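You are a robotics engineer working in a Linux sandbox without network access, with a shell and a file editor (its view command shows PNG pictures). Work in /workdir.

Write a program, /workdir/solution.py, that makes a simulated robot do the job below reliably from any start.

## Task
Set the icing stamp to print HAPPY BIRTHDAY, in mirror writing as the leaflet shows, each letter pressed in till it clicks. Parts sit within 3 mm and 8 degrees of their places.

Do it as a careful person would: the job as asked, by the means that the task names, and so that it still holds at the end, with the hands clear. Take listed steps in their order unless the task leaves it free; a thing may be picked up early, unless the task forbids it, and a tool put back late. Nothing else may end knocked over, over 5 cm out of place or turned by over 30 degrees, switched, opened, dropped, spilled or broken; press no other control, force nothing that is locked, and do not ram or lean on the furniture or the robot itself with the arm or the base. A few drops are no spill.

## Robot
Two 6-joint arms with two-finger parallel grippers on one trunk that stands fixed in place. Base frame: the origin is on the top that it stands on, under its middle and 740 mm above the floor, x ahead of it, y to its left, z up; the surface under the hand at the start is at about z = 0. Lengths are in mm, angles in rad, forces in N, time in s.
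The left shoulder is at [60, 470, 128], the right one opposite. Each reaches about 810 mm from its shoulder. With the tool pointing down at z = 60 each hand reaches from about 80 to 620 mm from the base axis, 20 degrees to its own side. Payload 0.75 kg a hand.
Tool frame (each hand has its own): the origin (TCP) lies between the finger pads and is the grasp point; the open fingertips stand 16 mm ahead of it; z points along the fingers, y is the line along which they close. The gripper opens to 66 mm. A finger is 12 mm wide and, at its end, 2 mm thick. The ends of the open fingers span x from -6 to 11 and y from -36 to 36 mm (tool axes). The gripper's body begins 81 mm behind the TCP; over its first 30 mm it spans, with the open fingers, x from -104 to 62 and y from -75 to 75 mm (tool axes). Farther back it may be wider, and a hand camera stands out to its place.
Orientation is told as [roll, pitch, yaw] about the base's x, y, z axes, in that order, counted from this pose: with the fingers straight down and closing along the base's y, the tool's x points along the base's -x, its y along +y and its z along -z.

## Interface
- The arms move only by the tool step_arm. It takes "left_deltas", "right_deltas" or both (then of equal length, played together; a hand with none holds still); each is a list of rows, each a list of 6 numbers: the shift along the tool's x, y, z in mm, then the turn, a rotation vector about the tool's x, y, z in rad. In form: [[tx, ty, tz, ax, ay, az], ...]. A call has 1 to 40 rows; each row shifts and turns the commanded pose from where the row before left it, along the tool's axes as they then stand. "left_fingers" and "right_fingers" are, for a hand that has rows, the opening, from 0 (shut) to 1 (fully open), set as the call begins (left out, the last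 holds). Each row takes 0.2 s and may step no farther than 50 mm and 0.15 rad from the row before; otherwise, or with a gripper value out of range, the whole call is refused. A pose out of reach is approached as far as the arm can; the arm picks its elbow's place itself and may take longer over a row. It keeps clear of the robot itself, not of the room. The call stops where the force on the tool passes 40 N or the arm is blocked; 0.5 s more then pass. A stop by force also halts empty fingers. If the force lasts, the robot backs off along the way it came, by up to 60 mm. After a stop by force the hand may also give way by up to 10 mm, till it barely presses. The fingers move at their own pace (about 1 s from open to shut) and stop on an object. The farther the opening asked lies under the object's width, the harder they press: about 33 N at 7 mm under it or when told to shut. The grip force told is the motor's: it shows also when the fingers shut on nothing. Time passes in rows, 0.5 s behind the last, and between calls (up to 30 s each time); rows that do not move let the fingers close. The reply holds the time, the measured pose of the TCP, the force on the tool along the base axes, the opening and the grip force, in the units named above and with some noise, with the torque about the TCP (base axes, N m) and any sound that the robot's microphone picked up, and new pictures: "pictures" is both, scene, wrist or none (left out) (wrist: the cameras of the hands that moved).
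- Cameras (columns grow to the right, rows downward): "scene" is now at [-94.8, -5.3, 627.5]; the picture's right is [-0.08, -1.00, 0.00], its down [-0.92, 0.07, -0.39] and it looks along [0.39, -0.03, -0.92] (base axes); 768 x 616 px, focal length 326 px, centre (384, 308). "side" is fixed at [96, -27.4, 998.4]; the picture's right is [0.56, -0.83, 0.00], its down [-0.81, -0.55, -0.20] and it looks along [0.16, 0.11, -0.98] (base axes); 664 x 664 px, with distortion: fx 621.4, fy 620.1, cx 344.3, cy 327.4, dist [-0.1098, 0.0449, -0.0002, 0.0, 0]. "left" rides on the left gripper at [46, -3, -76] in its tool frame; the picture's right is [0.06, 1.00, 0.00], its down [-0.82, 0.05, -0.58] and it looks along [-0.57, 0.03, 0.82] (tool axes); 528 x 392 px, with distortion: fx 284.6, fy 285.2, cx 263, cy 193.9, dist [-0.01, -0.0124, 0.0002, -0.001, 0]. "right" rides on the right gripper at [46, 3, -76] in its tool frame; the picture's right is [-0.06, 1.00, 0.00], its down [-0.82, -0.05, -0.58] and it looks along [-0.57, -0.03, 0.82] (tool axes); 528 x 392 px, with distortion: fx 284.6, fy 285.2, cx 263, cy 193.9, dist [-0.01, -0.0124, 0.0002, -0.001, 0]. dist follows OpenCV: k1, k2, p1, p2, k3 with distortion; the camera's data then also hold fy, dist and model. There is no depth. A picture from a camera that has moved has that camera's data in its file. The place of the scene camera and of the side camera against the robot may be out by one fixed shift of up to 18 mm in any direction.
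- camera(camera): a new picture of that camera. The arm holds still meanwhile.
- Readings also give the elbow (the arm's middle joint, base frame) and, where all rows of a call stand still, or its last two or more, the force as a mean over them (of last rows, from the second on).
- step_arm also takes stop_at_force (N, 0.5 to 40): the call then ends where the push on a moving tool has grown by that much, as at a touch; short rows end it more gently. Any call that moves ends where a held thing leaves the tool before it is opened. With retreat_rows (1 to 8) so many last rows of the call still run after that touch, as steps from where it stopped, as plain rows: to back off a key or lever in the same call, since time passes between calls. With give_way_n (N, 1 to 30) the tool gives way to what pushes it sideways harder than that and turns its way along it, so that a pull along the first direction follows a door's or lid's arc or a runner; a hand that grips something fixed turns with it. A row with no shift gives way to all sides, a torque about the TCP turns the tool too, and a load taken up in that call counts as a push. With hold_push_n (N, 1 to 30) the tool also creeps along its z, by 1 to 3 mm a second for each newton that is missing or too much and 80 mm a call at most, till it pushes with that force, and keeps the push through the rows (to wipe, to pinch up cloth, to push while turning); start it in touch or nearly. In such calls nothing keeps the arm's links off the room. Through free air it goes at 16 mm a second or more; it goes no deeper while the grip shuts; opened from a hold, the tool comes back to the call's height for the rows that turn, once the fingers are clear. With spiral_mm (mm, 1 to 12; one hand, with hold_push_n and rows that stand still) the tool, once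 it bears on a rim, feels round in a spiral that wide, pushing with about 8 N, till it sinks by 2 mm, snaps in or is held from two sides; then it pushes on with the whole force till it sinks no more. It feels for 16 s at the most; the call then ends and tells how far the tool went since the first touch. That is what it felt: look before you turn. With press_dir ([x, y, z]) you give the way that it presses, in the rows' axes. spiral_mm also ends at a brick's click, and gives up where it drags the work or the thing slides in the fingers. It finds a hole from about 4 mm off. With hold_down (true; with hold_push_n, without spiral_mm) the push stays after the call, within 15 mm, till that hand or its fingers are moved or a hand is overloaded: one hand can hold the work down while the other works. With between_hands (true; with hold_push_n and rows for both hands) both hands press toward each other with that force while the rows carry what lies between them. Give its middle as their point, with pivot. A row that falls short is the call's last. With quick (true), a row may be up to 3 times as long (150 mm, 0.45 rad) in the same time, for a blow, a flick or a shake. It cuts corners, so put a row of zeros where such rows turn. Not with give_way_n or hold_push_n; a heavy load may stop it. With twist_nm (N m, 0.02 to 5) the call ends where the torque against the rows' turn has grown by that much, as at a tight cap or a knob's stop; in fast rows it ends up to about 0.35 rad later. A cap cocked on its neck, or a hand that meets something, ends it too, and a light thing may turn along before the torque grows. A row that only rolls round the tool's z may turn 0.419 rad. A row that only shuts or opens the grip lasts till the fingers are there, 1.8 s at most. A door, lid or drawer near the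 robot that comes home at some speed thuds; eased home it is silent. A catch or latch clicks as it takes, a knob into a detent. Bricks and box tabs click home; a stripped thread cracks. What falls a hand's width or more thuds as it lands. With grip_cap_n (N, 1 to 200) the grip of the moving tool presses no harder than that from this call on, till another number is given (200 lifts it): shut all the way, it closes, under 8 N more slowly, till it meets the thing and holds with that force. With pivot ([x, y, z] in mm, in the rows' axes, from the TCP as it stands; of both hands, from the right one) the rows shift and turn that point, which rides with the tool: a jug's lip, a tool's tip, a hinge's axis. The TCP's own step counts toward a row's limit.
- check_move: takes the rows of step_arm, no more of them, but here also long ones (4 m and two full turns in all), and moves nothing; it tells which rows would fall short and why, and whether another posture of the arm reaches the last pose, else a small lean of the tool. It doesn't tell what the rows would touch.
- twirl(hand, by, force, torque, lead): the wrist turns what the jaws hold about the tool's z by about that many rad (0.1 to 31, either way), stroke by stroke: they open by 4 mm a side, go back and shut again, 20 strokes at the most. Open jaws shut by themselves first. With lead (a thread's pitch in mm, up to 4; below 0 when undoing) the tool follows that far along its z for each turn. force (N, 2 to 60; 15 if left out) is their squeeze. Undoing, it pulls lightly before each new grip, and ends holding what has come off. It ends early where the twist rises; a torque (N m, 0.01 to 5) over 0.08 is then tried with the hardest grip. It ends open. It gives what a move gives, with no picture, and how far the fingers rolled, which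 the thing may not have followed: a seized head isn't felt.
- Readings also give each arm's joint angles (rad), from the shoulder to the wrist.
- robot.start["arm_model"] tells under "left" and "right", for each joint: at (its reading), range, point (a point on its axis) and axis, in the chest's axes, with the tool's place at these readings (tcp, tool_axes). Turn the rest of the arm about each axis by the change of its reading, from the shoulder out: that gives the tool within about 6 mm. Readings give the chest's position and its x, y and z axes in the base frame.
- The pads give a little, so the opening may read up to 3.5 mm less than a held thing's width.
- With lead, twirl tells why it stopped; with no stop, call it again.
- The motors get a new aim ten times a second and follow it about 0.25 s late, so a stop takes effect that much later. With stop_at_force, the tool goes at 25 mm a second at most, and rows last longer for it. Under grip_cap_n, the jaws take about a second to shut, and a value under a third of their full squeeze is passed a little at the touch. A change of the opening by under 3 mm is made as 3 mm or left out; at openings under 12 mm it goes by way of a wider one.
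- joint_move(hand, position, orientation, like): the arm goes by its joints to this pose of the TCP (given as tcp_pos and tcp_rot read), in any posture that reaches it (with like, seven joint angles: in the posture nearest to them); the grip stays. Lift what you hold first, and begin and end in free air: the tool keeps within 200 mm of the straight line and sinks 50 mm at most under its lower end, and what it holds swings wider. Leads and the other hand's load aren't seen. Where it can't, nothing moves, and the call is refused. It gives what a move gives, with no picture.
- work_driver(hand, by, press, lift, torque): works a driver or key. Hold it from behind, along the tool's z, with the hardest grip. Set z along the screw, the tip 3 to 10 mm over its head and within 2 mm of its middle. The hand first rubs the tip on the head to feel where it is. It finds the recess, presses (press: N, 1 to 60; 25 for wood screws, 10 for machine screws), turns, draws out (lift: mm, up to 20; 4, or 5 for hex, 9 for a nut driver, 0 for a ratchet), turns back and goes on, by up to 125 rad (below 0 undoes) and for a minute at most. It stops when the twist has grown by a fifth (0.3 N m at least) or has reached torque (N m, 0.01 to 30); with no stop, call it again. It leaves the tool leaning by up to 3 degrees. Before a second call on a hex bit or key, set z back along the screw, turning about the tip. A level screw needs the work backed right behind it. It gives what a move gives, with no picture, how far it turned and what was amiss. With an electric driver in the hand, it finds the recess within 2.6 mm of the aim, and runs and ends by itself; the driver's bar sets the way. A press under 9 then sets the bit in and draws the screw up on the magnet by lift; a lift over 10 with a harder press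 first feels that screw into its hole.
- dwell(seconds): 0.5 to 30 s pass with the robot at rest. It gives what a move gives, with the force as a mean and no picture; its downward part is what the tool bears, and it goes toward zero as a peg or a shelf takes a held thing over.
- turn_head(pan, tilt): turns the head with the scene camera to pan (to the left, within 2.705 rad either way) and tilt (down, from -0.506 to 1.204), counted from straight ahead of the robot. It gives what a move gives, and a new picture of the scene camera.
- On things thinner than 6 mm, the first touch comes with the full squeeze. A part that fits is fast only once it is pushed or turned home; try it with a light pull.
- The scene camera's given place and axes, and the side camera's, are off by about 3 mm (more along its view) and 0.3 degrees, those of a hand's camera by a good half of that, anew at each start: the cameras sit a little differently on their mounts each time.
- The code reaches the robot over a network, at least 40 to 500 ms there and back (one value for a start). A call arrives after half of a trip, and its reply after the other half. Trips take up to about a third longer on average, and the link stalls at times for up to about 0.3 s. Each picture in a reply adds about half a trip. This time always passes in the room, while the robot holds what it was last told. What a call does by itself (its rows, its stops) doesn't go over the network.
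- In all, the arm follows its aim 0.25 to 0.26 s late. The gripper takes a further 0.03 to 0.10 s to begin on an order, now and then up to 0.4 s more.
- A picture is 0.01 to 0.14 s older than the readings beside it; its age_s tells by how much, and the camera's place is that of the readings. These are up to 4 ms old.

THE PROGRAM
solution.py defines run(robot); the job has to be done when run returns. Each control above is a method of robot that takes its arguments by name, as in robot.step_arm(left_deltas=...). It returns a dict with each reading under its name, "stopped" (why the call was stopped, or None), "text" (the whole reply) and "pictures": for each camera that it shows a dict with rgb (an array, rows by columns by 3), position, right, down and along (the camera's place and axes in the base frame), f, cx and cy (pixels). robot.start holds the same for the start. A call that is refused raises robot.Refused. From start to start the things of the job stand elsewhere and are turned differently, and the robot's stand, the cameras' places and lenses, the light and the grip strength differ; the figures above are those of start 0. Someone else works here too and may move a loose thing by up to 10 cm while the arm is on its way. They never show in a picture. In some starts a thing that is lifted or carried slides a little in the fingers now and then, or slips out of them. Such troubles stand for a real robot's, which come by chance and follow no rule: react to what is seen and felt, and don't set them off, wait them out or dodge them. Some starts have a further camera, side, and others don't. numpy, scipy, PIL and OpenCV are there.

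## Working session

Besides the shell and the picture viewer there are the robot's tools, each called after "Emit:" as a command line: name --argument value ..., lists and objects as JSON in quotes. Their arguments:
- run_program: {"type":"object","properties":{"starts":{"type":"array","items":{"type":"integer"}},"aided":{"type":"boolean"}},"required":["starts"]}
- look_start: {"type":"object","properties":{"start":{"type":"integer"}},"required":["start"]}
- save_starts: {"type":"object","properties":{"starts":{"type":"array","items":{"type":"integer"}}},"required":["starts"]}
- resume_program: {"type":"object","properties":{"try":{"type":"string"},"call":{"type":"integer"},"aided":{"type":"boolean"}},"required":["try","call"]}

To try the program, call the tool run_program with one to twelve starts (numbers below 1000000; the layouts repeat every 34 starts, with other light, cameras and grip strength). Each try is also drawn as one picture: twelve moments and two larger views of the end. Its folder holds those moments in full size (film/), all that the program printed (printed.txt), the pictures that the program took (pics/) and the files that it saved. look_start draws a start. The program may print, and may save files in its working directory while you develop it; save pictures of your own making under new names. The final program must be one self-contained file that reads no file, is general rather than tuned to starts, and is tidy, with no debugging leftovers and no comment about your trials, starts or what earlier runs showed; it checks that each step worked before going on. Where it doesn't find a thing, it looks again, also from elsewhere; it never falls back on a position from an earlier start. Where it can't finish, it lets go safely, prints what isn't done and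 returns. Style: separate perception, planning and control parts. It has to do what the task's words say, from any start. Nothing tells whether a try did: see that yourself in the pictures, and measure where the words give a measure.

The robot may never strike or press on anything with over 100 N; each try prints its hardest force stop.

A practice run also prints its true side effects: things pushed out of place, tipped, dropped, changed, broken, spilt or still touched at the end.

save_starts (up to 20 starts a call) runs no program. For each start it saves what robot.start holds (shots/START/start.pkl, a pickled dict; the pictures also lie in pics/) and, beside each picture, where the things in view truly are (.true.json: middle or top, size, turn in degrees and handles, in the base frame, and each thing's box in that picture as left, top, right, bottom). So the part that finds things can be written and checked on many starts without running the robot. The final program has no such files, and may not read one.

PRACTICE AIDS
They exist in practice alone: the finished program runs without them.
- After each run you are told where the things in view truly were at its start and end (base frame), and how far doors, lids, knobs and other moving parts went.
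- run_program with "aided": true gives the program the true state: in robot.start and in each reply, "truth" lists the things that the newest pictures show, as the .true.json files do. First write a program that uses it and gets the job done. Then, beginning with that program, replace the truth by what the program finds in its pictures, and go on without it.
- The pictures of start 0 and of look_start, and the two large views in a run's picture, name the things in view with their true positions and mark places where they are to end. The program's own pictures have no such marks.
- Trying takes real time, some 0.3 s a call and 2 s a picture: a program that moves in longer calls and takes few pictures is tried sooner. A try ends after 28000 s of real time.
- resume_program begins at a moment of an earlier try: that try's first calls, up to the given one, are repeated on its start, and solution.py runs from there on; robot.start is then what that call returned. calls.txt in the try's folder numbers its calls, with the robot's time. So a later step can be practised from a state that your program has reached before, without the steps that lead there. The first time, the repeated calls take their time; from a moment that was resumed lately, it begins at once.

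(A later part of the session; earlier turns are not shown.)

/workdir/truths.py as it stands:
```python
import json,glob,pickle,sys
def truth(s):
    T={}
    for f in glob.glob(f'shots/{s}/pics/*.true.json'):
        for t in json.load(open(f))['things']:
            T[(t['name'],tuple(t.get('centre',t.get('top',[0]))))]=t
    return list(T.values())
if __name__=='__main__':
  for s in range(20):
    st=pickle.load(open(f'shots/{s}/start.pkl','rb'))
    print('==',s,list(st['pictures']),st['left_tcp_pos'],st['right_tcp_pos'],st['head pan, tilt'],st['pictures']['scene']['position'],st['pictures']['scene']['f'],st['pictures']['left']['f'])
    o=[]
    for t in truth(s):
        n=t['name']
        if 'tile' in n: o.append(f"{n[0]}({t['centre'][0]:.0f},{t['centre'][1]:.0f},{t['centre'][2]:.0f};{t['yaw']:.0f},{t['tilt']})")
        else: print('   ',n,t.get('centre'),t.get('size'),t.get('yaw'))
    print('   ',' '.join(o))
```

```bash
cd /workdir; sed -i 's/range(20)/range(20,34)/' truths.py; python3 truths.py; cat > mont.py <<'E'
import cv2,numpy as np,sys
def mont(files,out,cols=3,scale=1.0):
    ims=[cv2.imread(f) if isinstance(f,str) else f for f in files]
    h=max(i.shape[0] for i in ims); w=max(i.shape[1] for i in ims)
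    rows=(len(ims)+cols-1)//cols
    M=np.zeros((rows*h,cols*w,3),np.uint8)
    for k,i in enumerate(ims):
        M[k//cols*h:k//cols*h+i.shape[0],k%cols*w:k%cols*w+i.shape[1]]=i
    if scale!=1: M=cv2.resize(M,None,fx=scale,fy=scale,interpolation=cv2.INTER_AREA if scale<1 else cv2.INTER_CUBIC)
    cv2.imwrite(out,M)
if __name__=='__main__':
    mont(sys.argv[4:],sys.argv[1],int(sys.argv[2]),float(sys.argv[3]))
E
mkdir -p v; python3 mont.py v/a.png 3 0.8 shots/{2,3,4,5,6,7}/pics/000_scene.png
```

```text
== 20 ['scene', 'right', 'left', 'side'] [308.0, 335.2, 340.2] [394.5, -470.6, 201.8] [0.403, 0.955] [-83.9  32.5 643.3] 347.5 284.6
    icing stamp [317.0, 143.0, 17.0] [204.0, 92.0, 33.0] -94.0
    roller handle [335.0, -460.0, 103.0] [30.0, 30.0, 196.0] -90.0
    leaflet [589.0, -460.0, 133.0] [420.0, 193.0, 265.0] -90.0
    h(194,182,8;41,90) a(432,124,8;24,90) p(407,181,8;53,90) p(126,317,8;-36,90) y(217,-52,8;-130,90) b(106,126,8;-72,90) i(285,3,8;120,90) r(359,389,8;70,90) t(147,207,8;108,90) h(462,-97,8;130,90) d(209,291,8;-50,90) a(255,287,8;-9,90) y(239,-125,8;-25,90)
== 21 ['scene', 'right', 'left', 'side'] [254.9, 395.7, 345.4] [394.7, -467.7, 202.1] [0.274, 0.918] [-77.7  23.1 646.4] 363.9 284.6
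    icing stamp [354.0, 154.0, 17.0] [204.0, 92.0, 33.0] -11.0
    roller handle [385.0, -460.0, 103.0] [30.0, 30.0, 196.0] -90.0
    zigzag ring [356.0, -588.0, 5.0] [45.0, 45.0, 10.0] 90.0
    h(347,489,8;-9,90) a(410,15,8;58,90) p(489,284,8;72,90) p(366,408,8;178,90) y(411,257,8;125,90) b(228,-14,8;-83,90) i(283,-41,8;-106,90) r(412,305,8;-52,90) t(315,269,8;-19,90) h(390,-95,8;-53,90) d(488,227,8;-89,90) a(164,343,8;119,90) y(284,-121,8;-156,90)
== 22 ['scene', 'right', 'left', 'side'] [270.5, 358.2, 334.2] [394.7, -468.7, 202.0] [0.67, 1.154] [-107.7   41.3  628.4] 359.1 284.6
    icing stamp [263.0, 194.0, 17.0] [204.0, 92.0, 33.0] -96.0
    leaflet [539.0, -410.0, 133.0] [420.0, 193.0, 265.0] -90.0
    roller handle [285.0, -410.0, 103.0] [30.0, 30.0, 196.0] -90.0
    h(148,185,8;97,90) a(329,478,8;-123,90) p(393,-8,8;-78,90) p(347,422,8;26,90) y(380,146,8;159,90) b(59,239,8;81,90) i(300,371,8;175,90) r(92,193,8;-152,90) t(380,331,8;-147,90) h(107,-42,8;-46,90) d(199,509,8;49,90) a(89,128,8;164,90) y(392,249,8;-56,90)
== 23 ['scene', 'right', 'left', 'side'] [334.5, 411.5, 279.4] [395.1, -469.4, 202.0] [0.283, 1.091] [-90.9  20.1 632.7] 398.9 284.6
    icing stamp [301.0, 201.0, 17.0] [204.0, 92.0, 33.0] -180.0
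    roller handle [335.0, -460.0, 103.0] [30.0, 30.0, 196.0] -90.0
    leaflet [589.0, -460.0, 133.0] [420.0, 193.0, 265.0] -90.0
    h(349,101,8;-74,90) a(273,21,8;-174,90) p(319,-6,8;92,90) p(392,295,8;-14,90) y(285,102,8;-58,90) b(370,35,8;-149,90) i(453,118,8;-72,90) r(107,226,8;61,90) t(352,437,8;123,90) h(450,-26,8;91,90) d(253,490,8;145,90) a(393,447,8;94,90) y(217,70,8;68,90)
== 24 ['scene', 'right', 'left', 'side'] [293.0, 351.0, 293.0] [395.0, -469.7, 202.3] [0.644, 1.058] [-100.2   44.9  635.2] 310.4 284.6
    icing stamp [299.0, 191.0, 17.0] [204.0, 92.0, 33.0] -168.0
    roller handle [335.0, -460.0, 103.0] [30.0, 30.0, 196.0] -90.0
    leaflet [589.0, -460.0, 133.0] [420.0, 193.0, 265.0] -90.0
    h(452,186,8;-29,90) a(219,344,8;99,90) p(130,-114,8;45,90) p(296,52,8;82,90) y(227,40,8;-83,90) b(450,88,8;-82,90) i(266,292,8;-147,90) r(83,335,8;-92,90) t(48,272,8;138,90) h(166,42,8;-49,90) d(380,293,8;22,90) a(374,88,8;-68,90) y(340,10,8;-109,90)
== 25 ['scene', 'right', 'left', 'side'] [288.2, 395.3, 298.4] [394.4, -470.1, 201.7] [0.11, 1.0] [-81.2   8.8 639.5] 359.8 284.6
    icing stamp [323.0, 165.0, 17.0] [204.0, 92.0, 33.0] -90.0
    roller handle [335.0, -460.0, 103.0] [30.0, 30.0, 196.0] -90.0
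    leaflet [589.0, -460.0, 133.0] [420.0, 193.0, 265.0] -90.0
    h(400,-26,8;-52,90) a(204,389,8;-85,90) p(121,44,8;176,90) p(414,275,8;44,90) y(269,-78,8;-180,90) b(135,108,8;42,90) i(108,-23,8;54,90) r(230,292,8;-166,90) t(448,92,8;67,90) h(140,-120,8;71,90) d(247,400,8;-60,90) a(206,195,8;-45,90) y(308,21,8;-77,90)
== 26 ['scene', 'right', 'left', 'side'] [304.7, 287.5, 338.5] [350.8, -28.8, 217.1] [0.457, 0.883] [-81.1  38.7 649.3] 297.4 284.6
    icing stamp [391.0, 120.0, 17.0] [204.0, 92.0, 33.0] -107.0
    h(106,314,8;5,90) a(268,430,8;-10,90) p(496,250,8;-161,90) p(483,385,8;114,90) y(215,-27,8;-19,90) b(459,-41,8;-157,90) i(271,155,8;170,90) r(492,461,8;-137,90) t(213,163,8;9,90) h(441,-104,8;127,90) d(345,299,8;93,90) a(249,91,8;13,90) y(310,-72,8;134,90) l(404,-54,11;-97,0) v(277,0,11;93,0)
== 27 ['scene', 'right', 'left', 'side'] [282.1, 310.0, 340.3] [287.1, -14.8, 215.0] [0.33, 1.044] [-88.2  24.6 636.2] 302.0 284.6
    icing stamp [313.0, 168.0, 17.0] [204.0, 92.0, 33.0] 29.0
    h(459,341,8;169,90) a(384,349,8;-85,90) p(476,4,8;142,90) p(304,302,8;29,90) y(418,-147,8;-53,90) b(458,-57,8;15,90) i(197,-119,8;-113,90) r(326,3,8;45,90) t(396,398,8;-105,90) h(476,76,8;-150,90) d(478,477,8;51,90) a(207,311,8;-97,90) y(507,151,8;-18,90) v(277,0,11;93,0) l(404,-54,11;-97,0)
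== 28 ['scene', 'right', 'left', 'side'] [301.4, 339.0, 286.0] [395.1, -469.5, 202.1] [0.312, 0.984] [-83.3  24.7 640.8] 299.1 284.6
    icing stamp [343.0, 163.0, 17.0] [204.0, 92.0, 33.0] -87.0
    roller handle [335.0, -460.0, 103.0] [30.0, 30.0, 196.0] -90.0
    leaflet [589.0, -460.0, 133.0] [420.0, 193.0, 265.0] -90.0
    h(351,361,8;-26,90) a(152,301,8;35,90) p(412,342,8;140,90) p(155,-32,8;50,90) y(418,-149,8;83,90) b(240,262,8;0,90) i(420,19,8;7,90) r(286,312,8;129,90) t(423,267,8;18,90) h(257,51,8;15,90) d(174,194,8;145,90) a(163,127,8;-132,90) y(407,-83,8;-13,90)
== 29 ['scene', 'right', 'left', 'side'] [337.7, 388.4, 331.7] [287.4, 4.4, 215.1] [0.363, 1.086] [-92.2  25.7 633.1] 357.9 284.6
    icing stamp [231.0, 137.0, 17.0] [204.0, 92.0, 33.0] 8.0
    h(441,239,8;30,90) a(359,455,8;-83,90) p(396,32,8;-164,90) p(386,140,8;86,90) y(433,-148,8;-56,90) b(197,-41,8;168,90) i(329,250,8;136,90) r(422,370,8;-154,90) t(349,388,8;-99,90) h(380,277,8;103,90) d(192,288,8;-90,90) a(376,222,8;-138,90) y(70,136,8;-155,90) v(227,0,11;93,0) l(354,-54,11;-97,0)
== 30 ['scene', 'right', 'left', 'side'] [377.3, 280.4, 254.7] [287.0, -3.6, 213.9] [0.208, 0.995] [-81.9  16.4 640. ] 366.9 284.6
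    icing stamp [300.0, 162.0, 17.0] [204.0, 92.0, 33.0] -89.0
    h(249,400,8;176,90) a(432,-4,8;-110,90) p(438,-142,8;-179,90) p(419,326,8;140,90) y(201,125,8;90,90) b(419,-85,8;-146,90) i(111,-23,8;-120,90) r(123,342,8;-98,90) t(137,150,8;62,90) h(271,301,8;138,90) d(197,418,8;134,90) a(244,351,8;-31,90) y(404,189,8;144,90) v(227,0,11;93,0) l(354,-54,11;-97,0)
== 31 ['scene', 'right', 'left', 'side'] [346.5, 456.4, 288.0] [394.3, -469.5, 202.1] [0.464, 1.03] [-91.1  34.5 637.3] 367.4 284.6
    icing stamp [304.0, 154.0, 17.0] [204.0, 92.0, 33.0] -96.0
    roller handle [335.0, -460.0, 103.0] [30.0, 30.0, 196.0] -90.0
    leaflet [589.0, -460.0, 133.0] [420.0, 193.0, 265.0] -90.0
    h(429,115,8;-147,90) a(420,488,8;-123,90) p(151,72,8;-177,90) p(184,181,8;-138,90) y(400,-13,8;-43,90) b(389,36,8;-80,90) i(269,4,8;20,90) r(351,298,8;-110,90) t(119,206,8;-55,90) h(94,-116,8;116,90) d(356,446,8;-65,90) a(132,282,8;64,90) y(227,-56,8;172,90)
== 32 ['scene', 'right', 'left', 'side'] [307.2, 327.0, 346.0] [286.2, -15.9, 214.1] [0.251, 1.126] [-93.   17.1 630.4] 352.8 284.6
    icing stamp [315.0, 150.0, 17.0] [204.0, 92.0, 33.0] -90.0
    h(210,219,8;131,90) a(123,113,8;34,90) p(174,-142,8;-137,90) p(490,432,8;97,90) y(314,12,8;-155,90) b(410,125,8;-139,90) i(225,311,8;136,90) r(370,370,8;30,90) t(404,36,8;-129,90) h(260,-111,8;94,90) d(112,324,8;21,90) a(228,419,8;-51,90) y(440,218,8;-14,90) v(227,0,11;93,0) l(354,-54,11;-97,0)
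== 33 ['scene', 'right', 'left', 'side'] [293.2, 299.2, 336.9] [287.8, 7.3, 214.8] [0.215, 0.902] [-75.4  18.4 647.8] 391.0 284.6
    icing stamp [397.0, 220.0, 17.0] [204.0, 92.0, 33.0] 10.0
    h(247,252,8;-64,90) a(317,91,8;140,90) p(268,-33,8;-101,90) p(268,359,8;104,90) y(167,288,8;122,90) b(447,76,8;-55,90) i(251,147,8;-25,90) r(322,351,8;-90,90) t(435,387,8;31,90) h(507,48,8;-155,90) d(361,483,8;-1,90) a(323,-45,8;45,90) y(407,33,8;-170,90) v(277,50,11;93,0) l(404,-4,11;-97,0)
```

View /workdir/v/a.png

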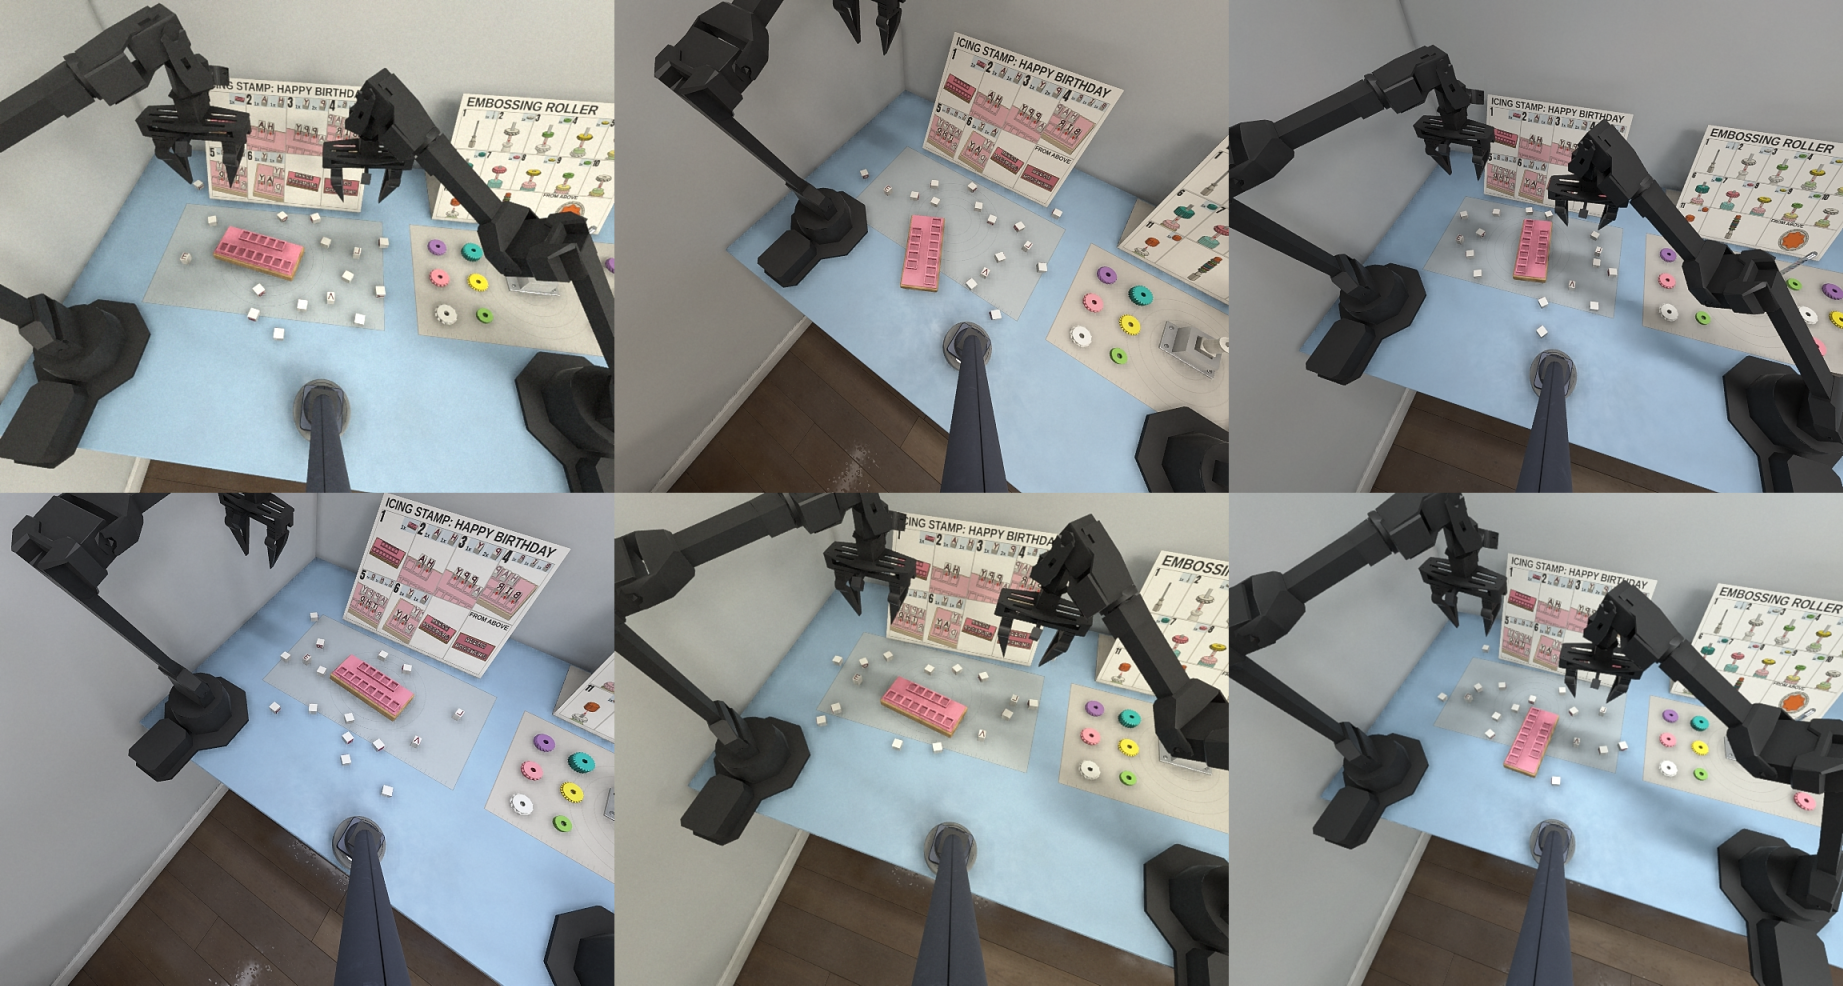

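```bash
cd /workdir; cat > solution.py <<'E'
import numpy as np, pickle
from scipy.spatial.transform import Rotation as Rot
D=np.diag([-1.,1,-1])
def R_of(rpy): return Rot.from_euler('xyz',rpy).as_matrix()@D
def pose(r,h): return np.array(r[h+'_tcp_pos'],float),R_of(r[h+'_tcp_rot'])
def ori(yaw,tilt=0):
    return Rot.from_euler('z',yaw).as_matrix()@Rot.from_euler('y',-tilt).as_matrix()@D
class Arm:
    def __init__(s,robot,h):
        s.robot=robot;s.h=h;s.p,s.R=pose(robot.start,h);s.log=[]
    def go(s,p,R,pic=None,step=35,**kw):
        p=np.array(p,float)
        rv=Rot.from_matrix(s.R.T@R).as_rotvec()
        n=int(max(1,np.ceil(np.linalg.norm(p-s.p)/step),np.ceil(np.linalg.norm(rv)/0.13)))
        rows=[];Rc=s.R
        for i in range(n):
            rows.append([*(Rc.T@(p-s.p)/n),*(rv/n)]);Rc=Rc@Rot.from_rotvec(rv/n).as_matrix()
        rows+= [[0]*6]*2
        if pic: kw['pictures']=pic
        r=s.robot.step_arm(**{s.h+'_deltas':[[float(x) for x in q] for q in rows]},**kw)
        s.p,s.R=p,R
        pm,Rm=pose(r,s.h)
        print(s.h,'t',r['time'],'cmd',p.round(1),'err',(pm-p).round(1),np.degrees(Rot.from_matrix(Rm@R.T).as_rotvec()).round(1),'F',r[s.h+'_contact_force'],'q',r[s.h+'_joint angles'],r['stopped'])
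        s.log.append((p,R,r))
        return r
def run(robot):
    L=Arm(robot,'left');Rr=Arm(robot,'right')
    r=Rr.go([330,-330,260],ori(0))
    print(r['text'])
    r=L.go(L.p,L.R);r=L.go(L.p,L.R)
    r=L.go([250,150,200],ori(0),'both');print(r['text'])
    r=L.go([300,150,100],ori(0),'wrist')
    for i in range(6): L.go(L.p+[0,1,0],L.R)
    for i in range(6): L.go(L.p+[0,-1,0],L.R)
    for i in range(6): L.go(L.p+[1,0,0],L.R)
    for i in range(6): L.go(L.p+[0,0,-1],L.R)
    r=L.go([315,150,100],ori(0,-0.55),'wrist')
    r=L.go([315,150,70],ori(-np.pi/2),'wrist')
    r=L.go([330,150,160],ori(0,0.6),'wrist')
    r=L.go([400,230,140],ori(0,0.6),'wrist')
    r=L.go([410,40,110],ori(0,0.6),'wrist')
    r=L.go([238,197,90],ori(0),'wrist')
    r=L.go([140,167,45],ori(np.radians(-13)),'wrist')
    r=L.go([140,167,45],ori(np.radians(-103)),'wrist')
    r=L.go([227,0,90],ori(np.radians(0)),'wrist')
    r=L.go([227,0,50],ori(np.radians(0),-0.4),'both')
    r=L.go([250,100,300],ori(np.radians(90),0),'scene',left_fingers=0.3)
    r=Rr.go([250,-200,330],ori(np.radians(90),0.9),'wrist')
    pickle.dump((L.log,Rr.log),open('log.pkl','wb'))
E
```

```text
(no output)
```

Emit:
run_program --starts '[0]' --aided true

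```text
start 0: the program ran to its end; ended at 88 s after 41 calls; force stops 0; side effects: none; picture: runs/004_start0/film.png
truly, at the start (base frame, mm): icing stamp middle [315.0, 150.0, 17.0], turned -90.0 degrees; h-letter tile middle [422.0, 138.0, 8.0], turned -113.0 degrees; a-letter tile middle [238.0, 197.0, 8.0], turned -21.0 degrees; p-letter tile middle [227.0, 133.0, 8.0], turned -55.0 degrees; p-letter tile middle [140.0, 167.0, 8.0], turned 77.0 degrees; y-letter tile middle [401.0, -169.0, 8.0], turned -96.0 degrees; b-letter tile middle [235.0, -95.0, 8.0], turned -127.0 degrees; i-letter tile middle [107.0, -17.0, 8.0], turned 27.0 degrees; r-letter tile middle [277.0, 312.0, 8.0], turned 118.0 degrees; t-letter tile middle [151.0, 88.0, 8.0], turned -27.0 degrees; h-letter tile middle [301.0, -135.0, 8.0], turned -53.0 degrees; d-letter tile middle [410.0, 314.0, 8.0], turned -9.0 degrees; a-letter tile middle [447.0, 240.0, 8.0], turned 75.0 degrees; y-letter tile middle [441.0, -31.0, 8.0], turned 18.0 degrees; v-letter tile middle [227.0, 0.0, 11.0], turned 93.0 degrees; l-letter tile middle [354.0, -54.0, 11.0], turned -97.0 degrees
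truly, at the end (base frame, mm): icing stamp middle [315.0, 150.0, 17.0], turned -90.0 degrees; h-letter tile middle [422.0, 138.0, 8.0], turned -113.0 degrees; a-letter tile middle [238.0, 197.0, 8.0], turned -21.0 degrees; p-letter tile middle [227.0, 133.0, 8.0], turned -55.0 degrees; p-letter tile middle [140.0, 167.0, 8.0], turned 77.0 degrees; y-letter tile middle [401.0, -169.0, 8.0], turned -96.0 degrees; b-letter tile middle [235.0, -95.0, 8.0], turned -127.0 degrees; i-letter tile middle [107.0, -17.0, 8.0], turned 27.0 degrees; r-letter tile middle [277.0, 312.0, 8.0], turned 118.0 degrees; t-letter tile middle [151.0, 88.0, 8.0], turned -27.0 degrees; h-letter tile middle [301.0, -135.0, 8.0], turned -53.0 degrees; d-letter tile middle [410.0, 314.0, 8.0], turned -9.0 degrees; a-letter tile middle [447.0, 240.0, 8.0], turned 75.0 degrees; y-letter tile middle [441.0, -31.0, 8.0], turned 18.0 degrees; v-letter tile middle [227.0, 0.0, 11.0], turned 93.0 degrees; zigzag ring middle [222.0, -252.0, 5.0], turned 26.0 degrees
, 0.0, 1.723, -0.01, 1.204, 0.925] None
left t 41.7 cmd [306. 150.  98.] err [-0.6  0.6  0.1] [ 0.5 -0.4  0. ] F [-4.1, 3.9, 1.9] q [0.922, 0.223, 0.0, 1.723, -0.01, 1.201, 0.925] None
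left t 43.2 cmd [306. 150.  97.] err [-0.3  0.4  0.4] [ 0.6 -0.3  0. ] F [-4.2, 4.3, 0.5] q [0.92, 0.225, 0.0, 1.721, -0.01, 1.201, 0.923] None
left t 44.8 cmd [306. 150.  96.] err [0.5 0.3 1.2] [ 0.4 -0.4  0. ] F [-2.0, 1.8, 2.6] q [0.92, 0.225, 0.0, 1.721, -0.01, 1.197, 0.922] None
left t 46.3 cmd [306. 150.  95.] err [0.9 0.  2. ] [ 0.3 -0.5  0. ] F [-1.8, 1.4, 1.9] q [0.92, 0.225, 0.0, 1.721, -0.01, 1.194, 0.922] None
left t 47.8 cmd [306. 150.  94.] err [ 1.4 -0.6  2.7] [ 0.2 -0.6  0. ] F [-1.2, 0.5, 3.5] q [0.918, 0.227, 0.0, 1.721, -0.01, 1.19, 0.922] None
left t 50.1 cmd [315. 150. 100.] err [-0.6  0.5 -0.3] [ 0.8 -0.6 -0.2] F [-9.3, 6.5, -1.0] q [0.733, 0.496, 0.0, 1.388, 0.344, 1.677, 0.696] None
left t 54.2 cmd [315. 150.  70.] err [ 4.7  2.  -6.2] [1.1 0.2 0.8] F [6.3, -8.4, -1.1] q [0.89, 0.3, 0.0, 1.733, -0.01, 1.127, -0.663] None
left t 58.3 cmd [330. 150. 160.] err [ 2.4  4.2 -3.9] [1.1 0.2 0.2] F [-1.6, 6.4, -2.0] q [1.107, 0.054, 0.0, 1.868, -0.634, 1.04, 1.382] None
left t 60.6 cmd [400. 230. 140.] err [ 2.3  0.1 -2.8] [0.6 0.3 0.2] F [5.4, -7.6, 0.0] q [0.81, 0.005, 0.0, 1.995, -0.607, 0.81, 1.162] None
left t 63.3 cmd [410.  40. 110.] err [ 1.6  3.  -1.6] [ 0.9 -0.   0.1] F [-5.4, 11.6, -0.6] q [1.063, 0.532, 0.0, 1.318, -0.607, 1.07, 1.299] None
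left t 66.2 cmd [238. 197.  90.] err [ 1.9 -2.4 -3.4] [ 0.8 -0.3  0. ] F [3.5, -6.3, -0.7] q [0.998, 0.021, 0.0, 2.039, -0.012, 1.093, 1.004] None
left t 68.5 cmd [140. 167.  45.] err [ 6.3 -1.6  0.5] [-0.1 -0.8  0.1] F [1.5, -0.1, 3.3] q [1.304, 0.052, 0.0, 2.161, -0.016, 0.925, 1.087] None
left t 72.6 cmd [140. 167.  45.] err [ 5.   0.2 -1. ] [ 0.5 -0.7  0.2] F [0.9, -0.9, 0.5] q [1.307, 0.054, 0.0, 2.162, -0.017, 0.93, -0.476] None
left t 76.9 cmd [227.   0.  90.] err [ 0.4  2.  -4.1] [ 1.  -0.6 -0.5] F [-4.5, 12.2, -1.8] q [1.234, 0.548, 0.0, 1.248, -0.016, 1.358, 1.229] None
left t 79.3 cmd [227.   0.  50.] err [ 2.4  1.6 -4.1] [ 1.  -0.7  0.2] F [-6.4, 12.1, -0.3] q [1.091, 0.723, 0.0, 1.127, 0.337, 1.497, 1.037] None
left t 83.6 cmd [250. 100. 300.] err [ 3.9 -2.5 -8.9] [1.5 0.  0.3] F [-1.6, 4.1, -6.4] q [1.096, 0.272, 0.0, 0.995, -0.012, 1.897, 2.669] None
right t 87.9 cmd [ 250. -200.  330.] err [-3.4 -3.1  3.5] [ 0.9 -0.7 -0. ] F [0.4, 0.4, 4.3] q [0.531, -0.473, 0.0, 1.934, 0.808, 1.225, -1.15] None
```

```bash
cd /workdir; ls runs/004_start0 runs/004_start0/pics runs/004_start0/film; head -70 runs/004_start0/printed.txt; head -5 runs/004_start0/calls.txt | cut -c1-300
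```

```text
runs/004_start0:
calls.txt
film
film.png
log.pkl
pics
printed.txt
solution.py

runs/004_start0/film:
00_0s.png
01_6s.png
02_15s.png
03_21s.png
04_27s.png
05_39s.png
06_45s.png
07_58s.png
08_66s.png
09_73s.png
10_84s.png
11_88s.png

runs/004_start0/pics:
000_left.json
000_left.png
000_right.json
000_right.png
000_scene.json
000_scene.png
000_side.json
000_side.png
005_left.json
005_left.png
005_scene.json
005_scene.png
006_left.json
006_left.png
037_left.json
037_left.png
039_left.json
039_left.png
040_left.json
040_left.png
042_left.json
042_left.png
043_left.json
043_left.png
044_left.json
044_left.png
046_left.json
046_left.png
047_left.json
047_left.png
049_left.json
049_left.png
050_left.json
050_left.png
050_scene.json
050_scene.png
051_scene.json
051_scene.png
052_right.json
052_right.png
right t 3.2 cmd [ 330. -330.  260.] err [ 1.4 -0.7 -2. ] [ 0.6  0.2 -0.1] F [6.7, 5.4, 2.7] q [0.468, -0.176, 0.0, 1.667, 0.01, 1.649, 0.469] None
time: 3.2
left_tcp_pos: [358.1, 378.5, 264.6]
left_tcp_rot: [0.009, 0.019, 0.0]
left_contact_force: [0.6, 0.9, -0.5]
left_mean force: [0.46, 0.5, -0.51]
left_wrist_torque: [-0.05, -0.11, -0.06]
left_width: 66.0
left_grasp_force: 0.0
left_joint angles: [0.3, -0.138, 0.0, 1.606, -0.003, 1.696, 0.298]
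left_elbow: [77.0, 464.9, 432.9]
right_tcp_pos: [331.4, -330.7, 258.0]
right_tcp_rot: [0.01, 0.004, -0.002]
right_contact_force: [6.7, 5.4, 2.7]
right_mean force: [6.57, 3.96, 3.66]
right_wrist_torque: [-0.03, -0.09, -0.1]
right_width: 66.0
right_grasp_force: 0.0
right_joint angles: [0.468, -0.176, 0.0, 1.667, 0.01, 1.649, 0.469]
right_elbow: [65.0, -467.2, 434.0]
right joints allow a turn about the tool's z of: [2.443, -3.491]
chest position: [-0.1, 0.0, 128.1]
chest axes: [[1.0, 0.0, 0.0], [0.0, 1.0, 0.0], [0.0, 0.0, 1.0]]
head pan, tilt: [-0.082, 1.168]
left t 4.8 cmd [358.1 378.2 264.6] err [-0.1  0.3  0. ] [ 0.1 -0.  -0. ] F [-1.0, 0.4, -0.2] q [0.3, -0.138, 0.0, 1.606, -0.003, 1.696, 0.298] None
left t 6.2 cmd [358.1 378.2 264.6] err [-0.1  0.3  0.1] [ 0.1 -0.  -0. ] F [0.0, 0.2, -0.5] q [0.3, -0.138, 0.0, 1.606, -0.003, 1.696, 0.298] None
left t 9.1 cmd [250. 150. 200.] err [ 0.5  3.4 -2. ] [ 1.  -0.1  0. ] F [-3.9, 8.2, -3.3] q [1.035, 0.047, 0.0, 1.614, -0.01, 1.494, 1.035] None
time: 9.1
left_tcp_pos: [250.5, 153.4, 198.0]
left_tcp_rot: [0.017, -0.001, 0.0]
left_contact_force: [-3.9, 8.2, -3.3]
left_mean force: [-3.64, 7.33, -3.07]
left_wrist_torque: [0.08, 0.08, -0.1]
left_width: 66.0
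left_grasp_force: 0.0
left_joint angles: [1.035, 0.047, 0.0, 1.614, -0.01, 1.494, 1.035]
left_elbow: [98.1, 407.1, 425.1]
right_tcp_pos: [330.9, -331.2, 257.7]
right_tcp_rot: [0.01, 0.005, -0.002]
right_contact_force: [5.8, 3.4, 2.4]
right_mean force: [5.52, 3.62, 2.59]
right_wrist_torque: [-0.03, -0.07, -0.09]
right_width: 66.0
right_grasp_force: 0.0
right_joint angles: [0.466, -0.178, 0.0, 1.67, 0.012, 1.649, 0.469]
right_elbow: [65.1, -468.1, 433.8]
left joints allow a turn about the tool's z of: [4.014, -1.92]
chest position: [-0.1, 0.0, 128.1]
chest axes: [[1.0, 0.0, 0.0], [0.0, 1.0, 0.0], [0.0, 0.0, 1.0]]
head pan, tilt: [-0.082, 1.168]
left t 11.6 cmd [300. 150. 100.] err [ 1.1 -2.1  2.9] [ 0.2 -0.6  0. ] F [0.3, -2.2, 3.4] q [0.934, 0.211, 0.0, 1.723, -0.01, 1.204, 0.935] None
left t 13.3 cmd [300. 151. 100.] err [ 1.7 -1.8  1.6] [ 0.2 -0.6  0. ] F [0.4, -2.6, 3.5] q [0.93, 0.211, 0.0, 1.726, -0.01, 1.201, 0.934] None
left t 14.8 cmd [300. 152. 100.] err [ 1.  -2.   0.6] [ 0.4 -0.5  0. ] F [0.9, -3.2, 1.9] q [0.93, 0.211, 0.0, 1.731, -0.01, 1.201, 0.934] None
left t 16.3 cmd [300. 153. 100.] err [ 0.2 -1.5 -1.1] [ 0.6 -0.3  0. ] F [2.5, -4.6, 1.9] q [0.93, 0.211, 0.0, 1.737, -0.01, 1.201, 0.934] None
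left t 17.8 cmd [300. 154. 100.] err [ 0.3 -1.8 -2. ] [ 0.7 -0.3  0. ] F [2.2, -5.5, 0.8] q [0.929, 0.211, 0.0, 1.74, -0.01, 1.199, 0.932] None
left t 19.3 cmd [300. 155. 100.] err [ 0.2 -1.8 -3.1] [ 0.7 -0.2  0. ] F [3.6, -5.7, 0.5] q [0.927, 0.211, 0.0, 1.744, -0.01, 1.196, 0.93] None
left t 20.8 cmd [300. 156. 100.] err [ 0.3 -2.1 -3.8] [ 0.8 -0.2  0. ] F [4.7, -7.1, 0.6] q [0.925, 0.211, 0.0, 1.747, -0.01, 1.194, 0.929] None
left t 22.3 cmd [300. 155. 100.] err [ 0.3 -0.9 -3.8] [ 0.8 -0.2  0. ] F [2.4, -5.0, -0.3] q [0.925, 0.209, 0.0, 1.747, -0.01, 1.194, 0.929] None
left t 23.8 cmd [300. 154. 100.] err [ 0.4  0.2 -3.8] [ 0.8 -0.2  0. ] F [-1.1, -0.5, -0.9] q [0.925, 0.209, 0.0, 1.747, -0.01, 1.194, 0.929] None
left t 25.3 cmd [300. 153. 100.] err [ 0.4  1.2 -3.8] [ 0.8 -0.2  0. ] F [-2.1, 1.7, -1.4] q [0.925, 0.209, 0.0, 1.747, -0.01, 1.194, 0.929] None
left t 26.8 cmd [300. 152. 100.] err [ 0.4  2.3 -3.6] [ 0.8 -0.1  0. ] F [-3.1, 3.4, -1.8] q [0.925, 0.209, 0.0, 1.747, -0.01, 1.196, 0.929] None
left t 28.3 cmd [300. 151. 100.] err [ 0.9  2.6 -2.4] [ 0.7 -0.2  0. ] F [-2.8, 4.8, -1.3] q [0.925, 0.209, 0.0, 1.742, -0.01, 1.197, 0.929] None
left t 29.8 cmd [300. 150. 100.] err [ 1.1  3.4 -2. ] [ 0.7 -0.2  0. ] F [-5.4, 6.6, -1.6] q [0.925, 0.211, 0.0, 1.74, -0.01, 1.199, 0.929] None
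left t 31.3 cmd [301. 150. 100.] err [ 0.7  2.4 -1.3] [ 0.7 -0.3  0. ] F [-5.4, 7.6, -1.1] q [0.925, 0.213, 0.0, 1.735, -0.01, 1.201, 0.929] None
left t 32.8 cmd [302. 150. 100.] err [-0.1  2.2 -1.6] [ 0.7 -0.3  0. ] F [-4.8, 6.9, -2.0] q [0.925, 0.213, 0.0, 1.735, -0.01, 1.201, 0.929] None
left t 34.3 cmd [303. 150. 100.] err [-0.4  1.6 -1.8] [ 0.7 -0.3  0. ] F [-6.2, 6.4, -2.7] q [0.925, 0.216, 0.0, 1.731, -0.01, 1.201, 0.929] None
left t 35.7 cmd [304. 150. 100.] err [-1.   0.9 -2. ] [ 0.6 -0.3  0. ] F [-6.7, 7.3, -1.4] q [0.925, 0.22, 0.0, 1.728, -0.01, 1.201, 0.929] None
left t 37.2 cmd [305. 150. 100.] err [-1.3  1.2 -1.1] [ 0.6 -0.3  0. ] F [-5.5, 5.1, 0.2] q [0.923, 0.22, 0.0, 1.724, -0.01, 1.204, 0.927] None
left t 38.7 cmd [306. 150. 100.] err [-1.4  1.2 -1.4] [ 0.6 -0.3  0. ] F [-6.8, 7.1, -2.2] q [0.922, 0.22, 0.0, 1.723, -0.01, 1.204, 0.925] None
left t 40.2 cmd [306. 150.  99.] err [-1.1  1.1 -0.4] [ 0.6 -0.3  0. ] F [-4.1, 4.0, -0.2] q [0.922, 0.222, 0.0, 1.723, -0.01, 1.204, 0.925] None
1 3.2 s step_arm
2 4.8 s step_arm
3 6.2 s step_arm
4 9.1 s step_arm
5 11.6 s step_arm
```

```bash
cd /workdir; P=runs/004_start0/pics; python3 mont.py v/a.png 3 1.2 $P/{006,037,039,040,042,043}_left.png; python3 mont.py v/b.png 3 1.2 $P/{044,046,047,049,050}_left.png $P/052_right.png
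```

```text
(no output)
```

View /workdir/v/a.png

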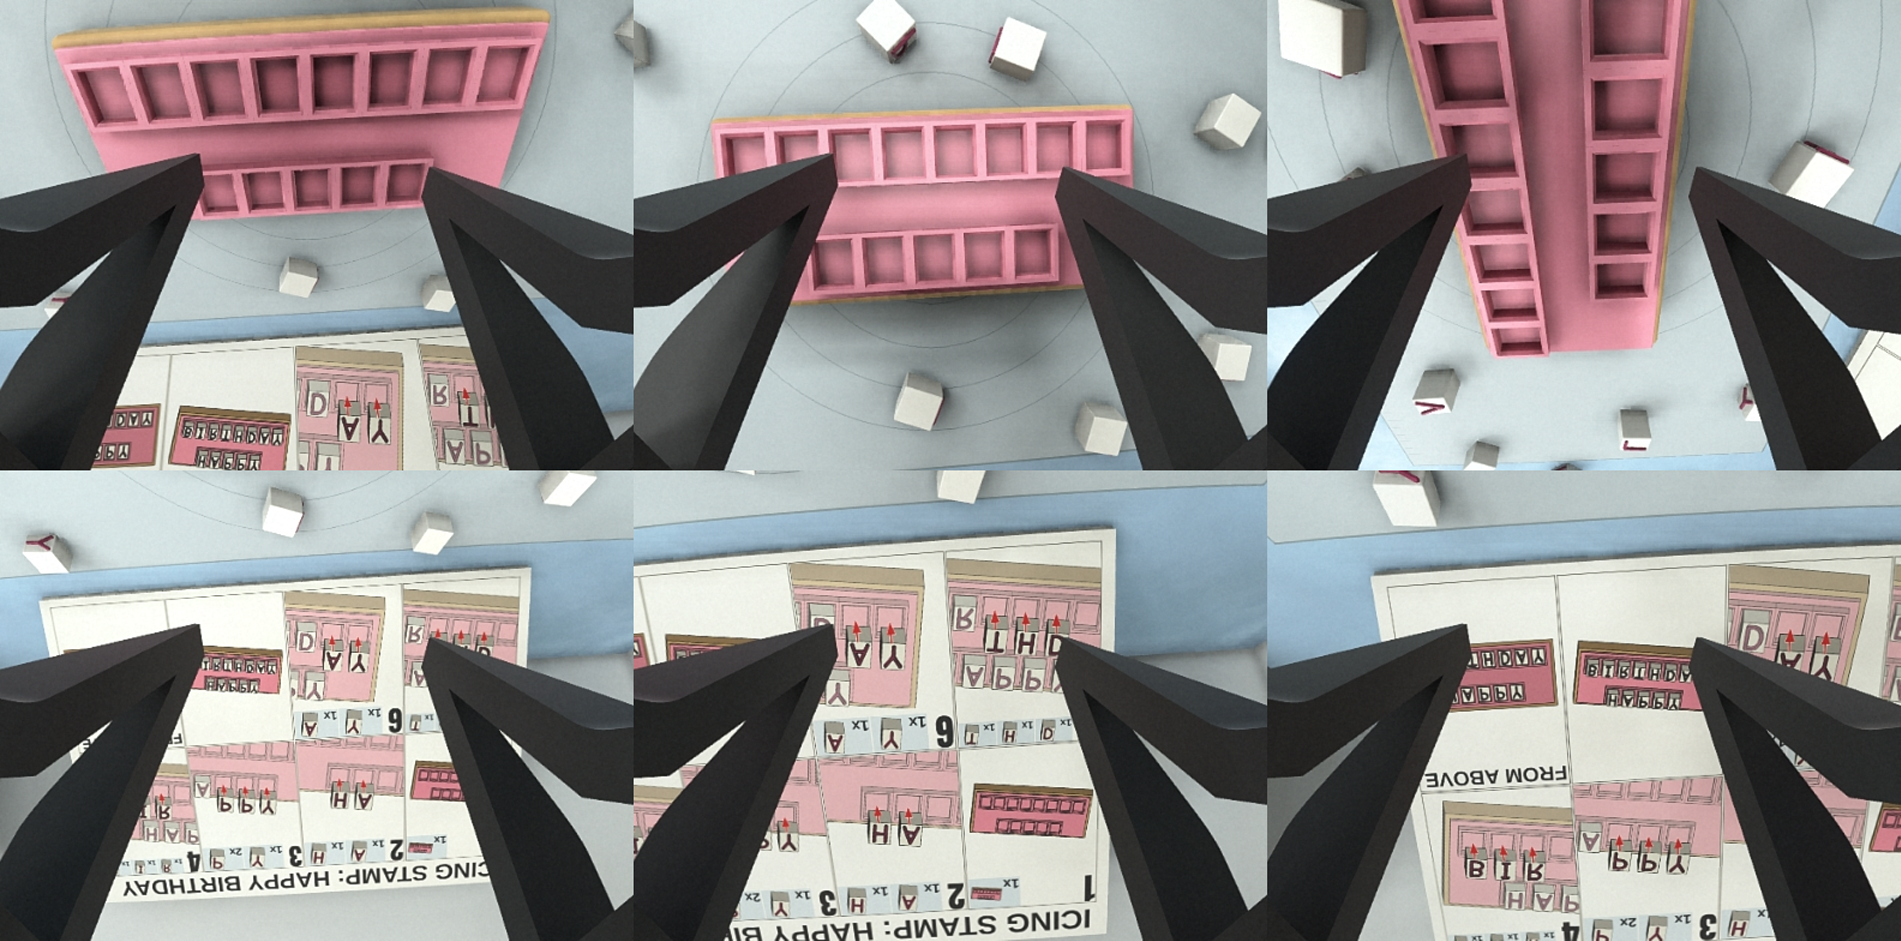

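View /workdir/v/b.png

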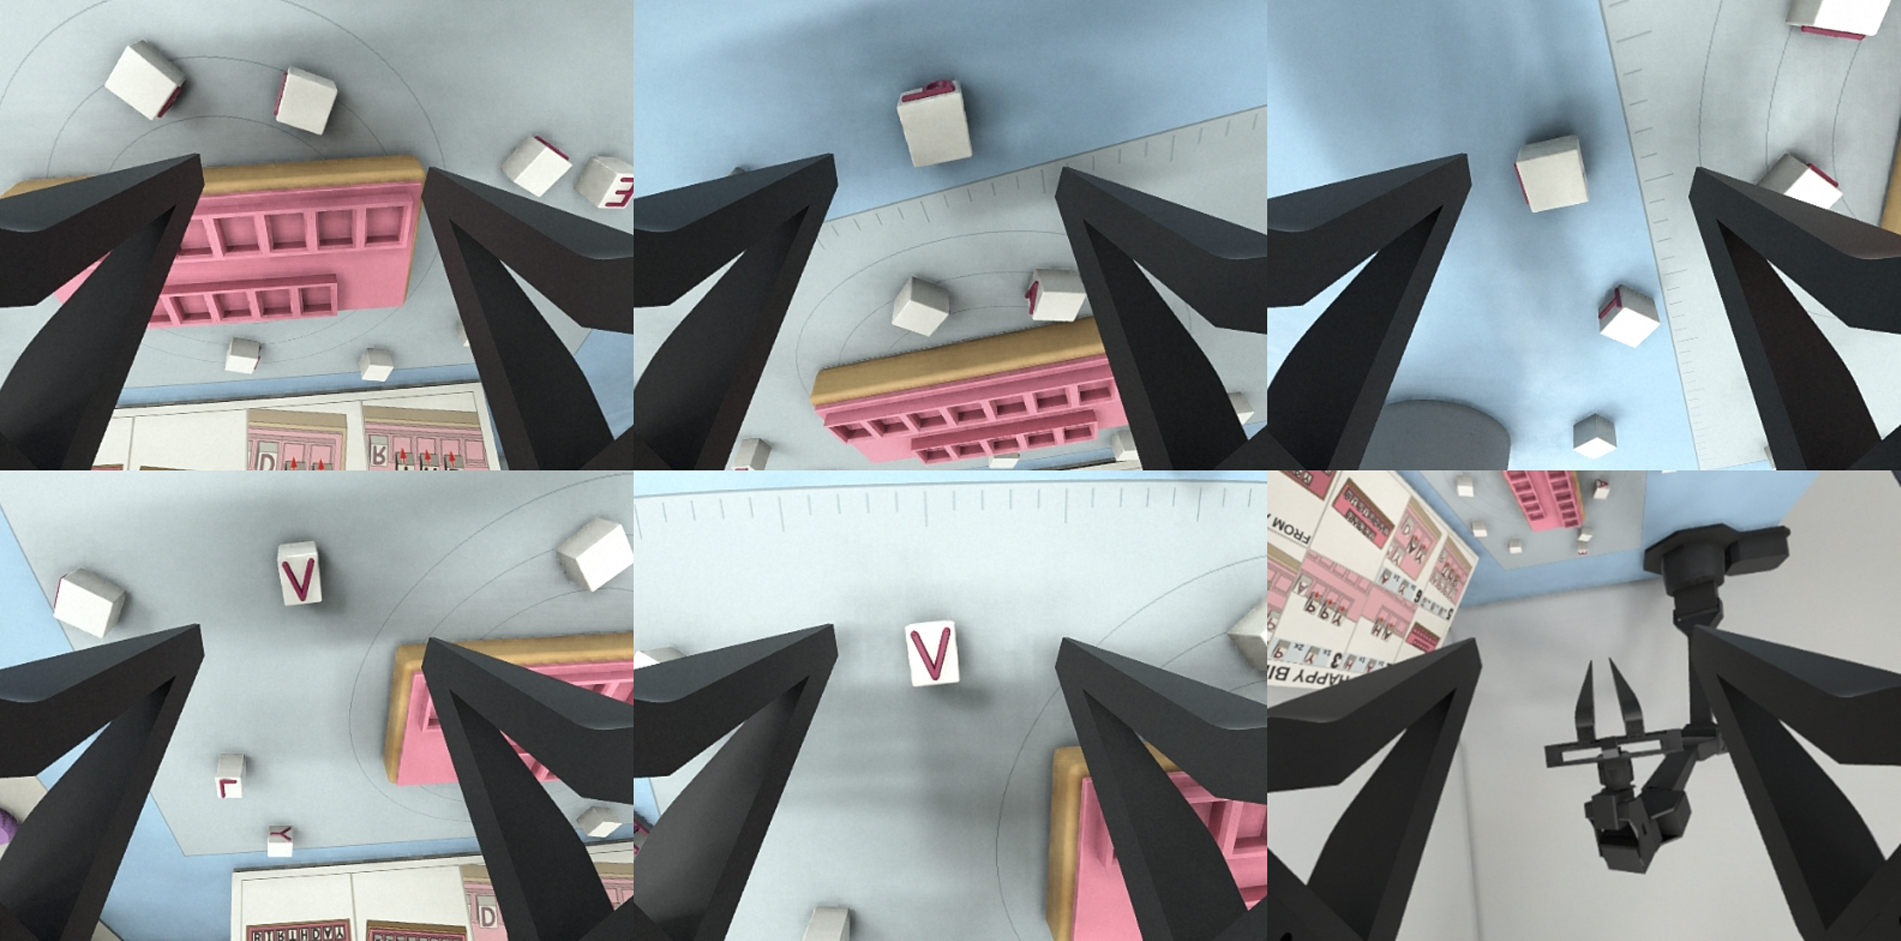

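```bash
cd /workdir; cat > crop.py <<'E'
import cv2,numpy as np
from mont import mont
def crop(f,x0,y0,x1,y1,s,rot=False):
    im=cv2.imread(f) if isinstance(f,str) else f
    c=cv2.resize(im[y0:y1,x0:x1],None,fx=s,fy=s,interpolation=cv2.INTER_CUBIC)
    return cv2.rotate(c,cv2.ROTATE_180) if rot else c
E
python3 -c "
from crop import *
P='runs/004_start0/pics/'
mont([crop(P+'043_left.png',240,120,380,220,4,True),crop(P+'046_left.png',190,50,330,150,4),crop(P+'047_left.png',180,90,320,190,4),crop(P+'050_left.png',190,100,330,200,4),crop(P+'037_left.png',170,0,450,200,2),crop(P+'052_right.png',180,140,460,340,2)],'v/a.png',3)
"
```

```text
(no output)
```

View /workdir/v/a.png

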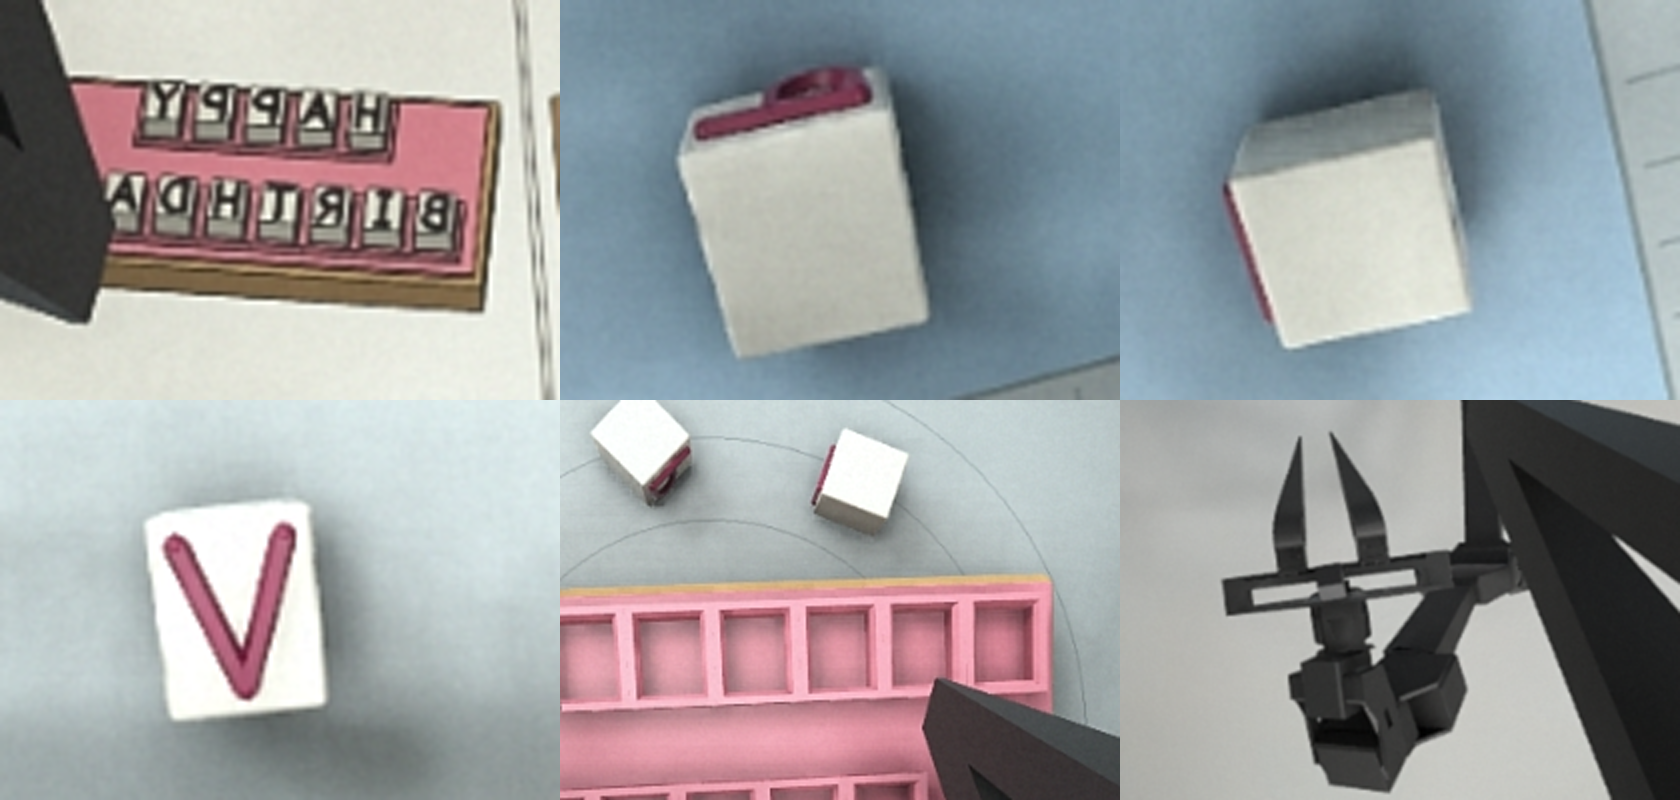

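```bash
cd /workdir; python3 -c "
from crop import *
P='runs/004_start0/pics/'
mont([crop(P+'039_left.png',100,0,370,170,3.5),crop(P+'006_left.png',220,0,490,170,3.5),crop(P+'044_left.png',130,120,400,290,3.5),crop(P+'037_left.png',40,80,310,250,3.5)],'v/a.png',2)
"
```

```text
(no output)
```

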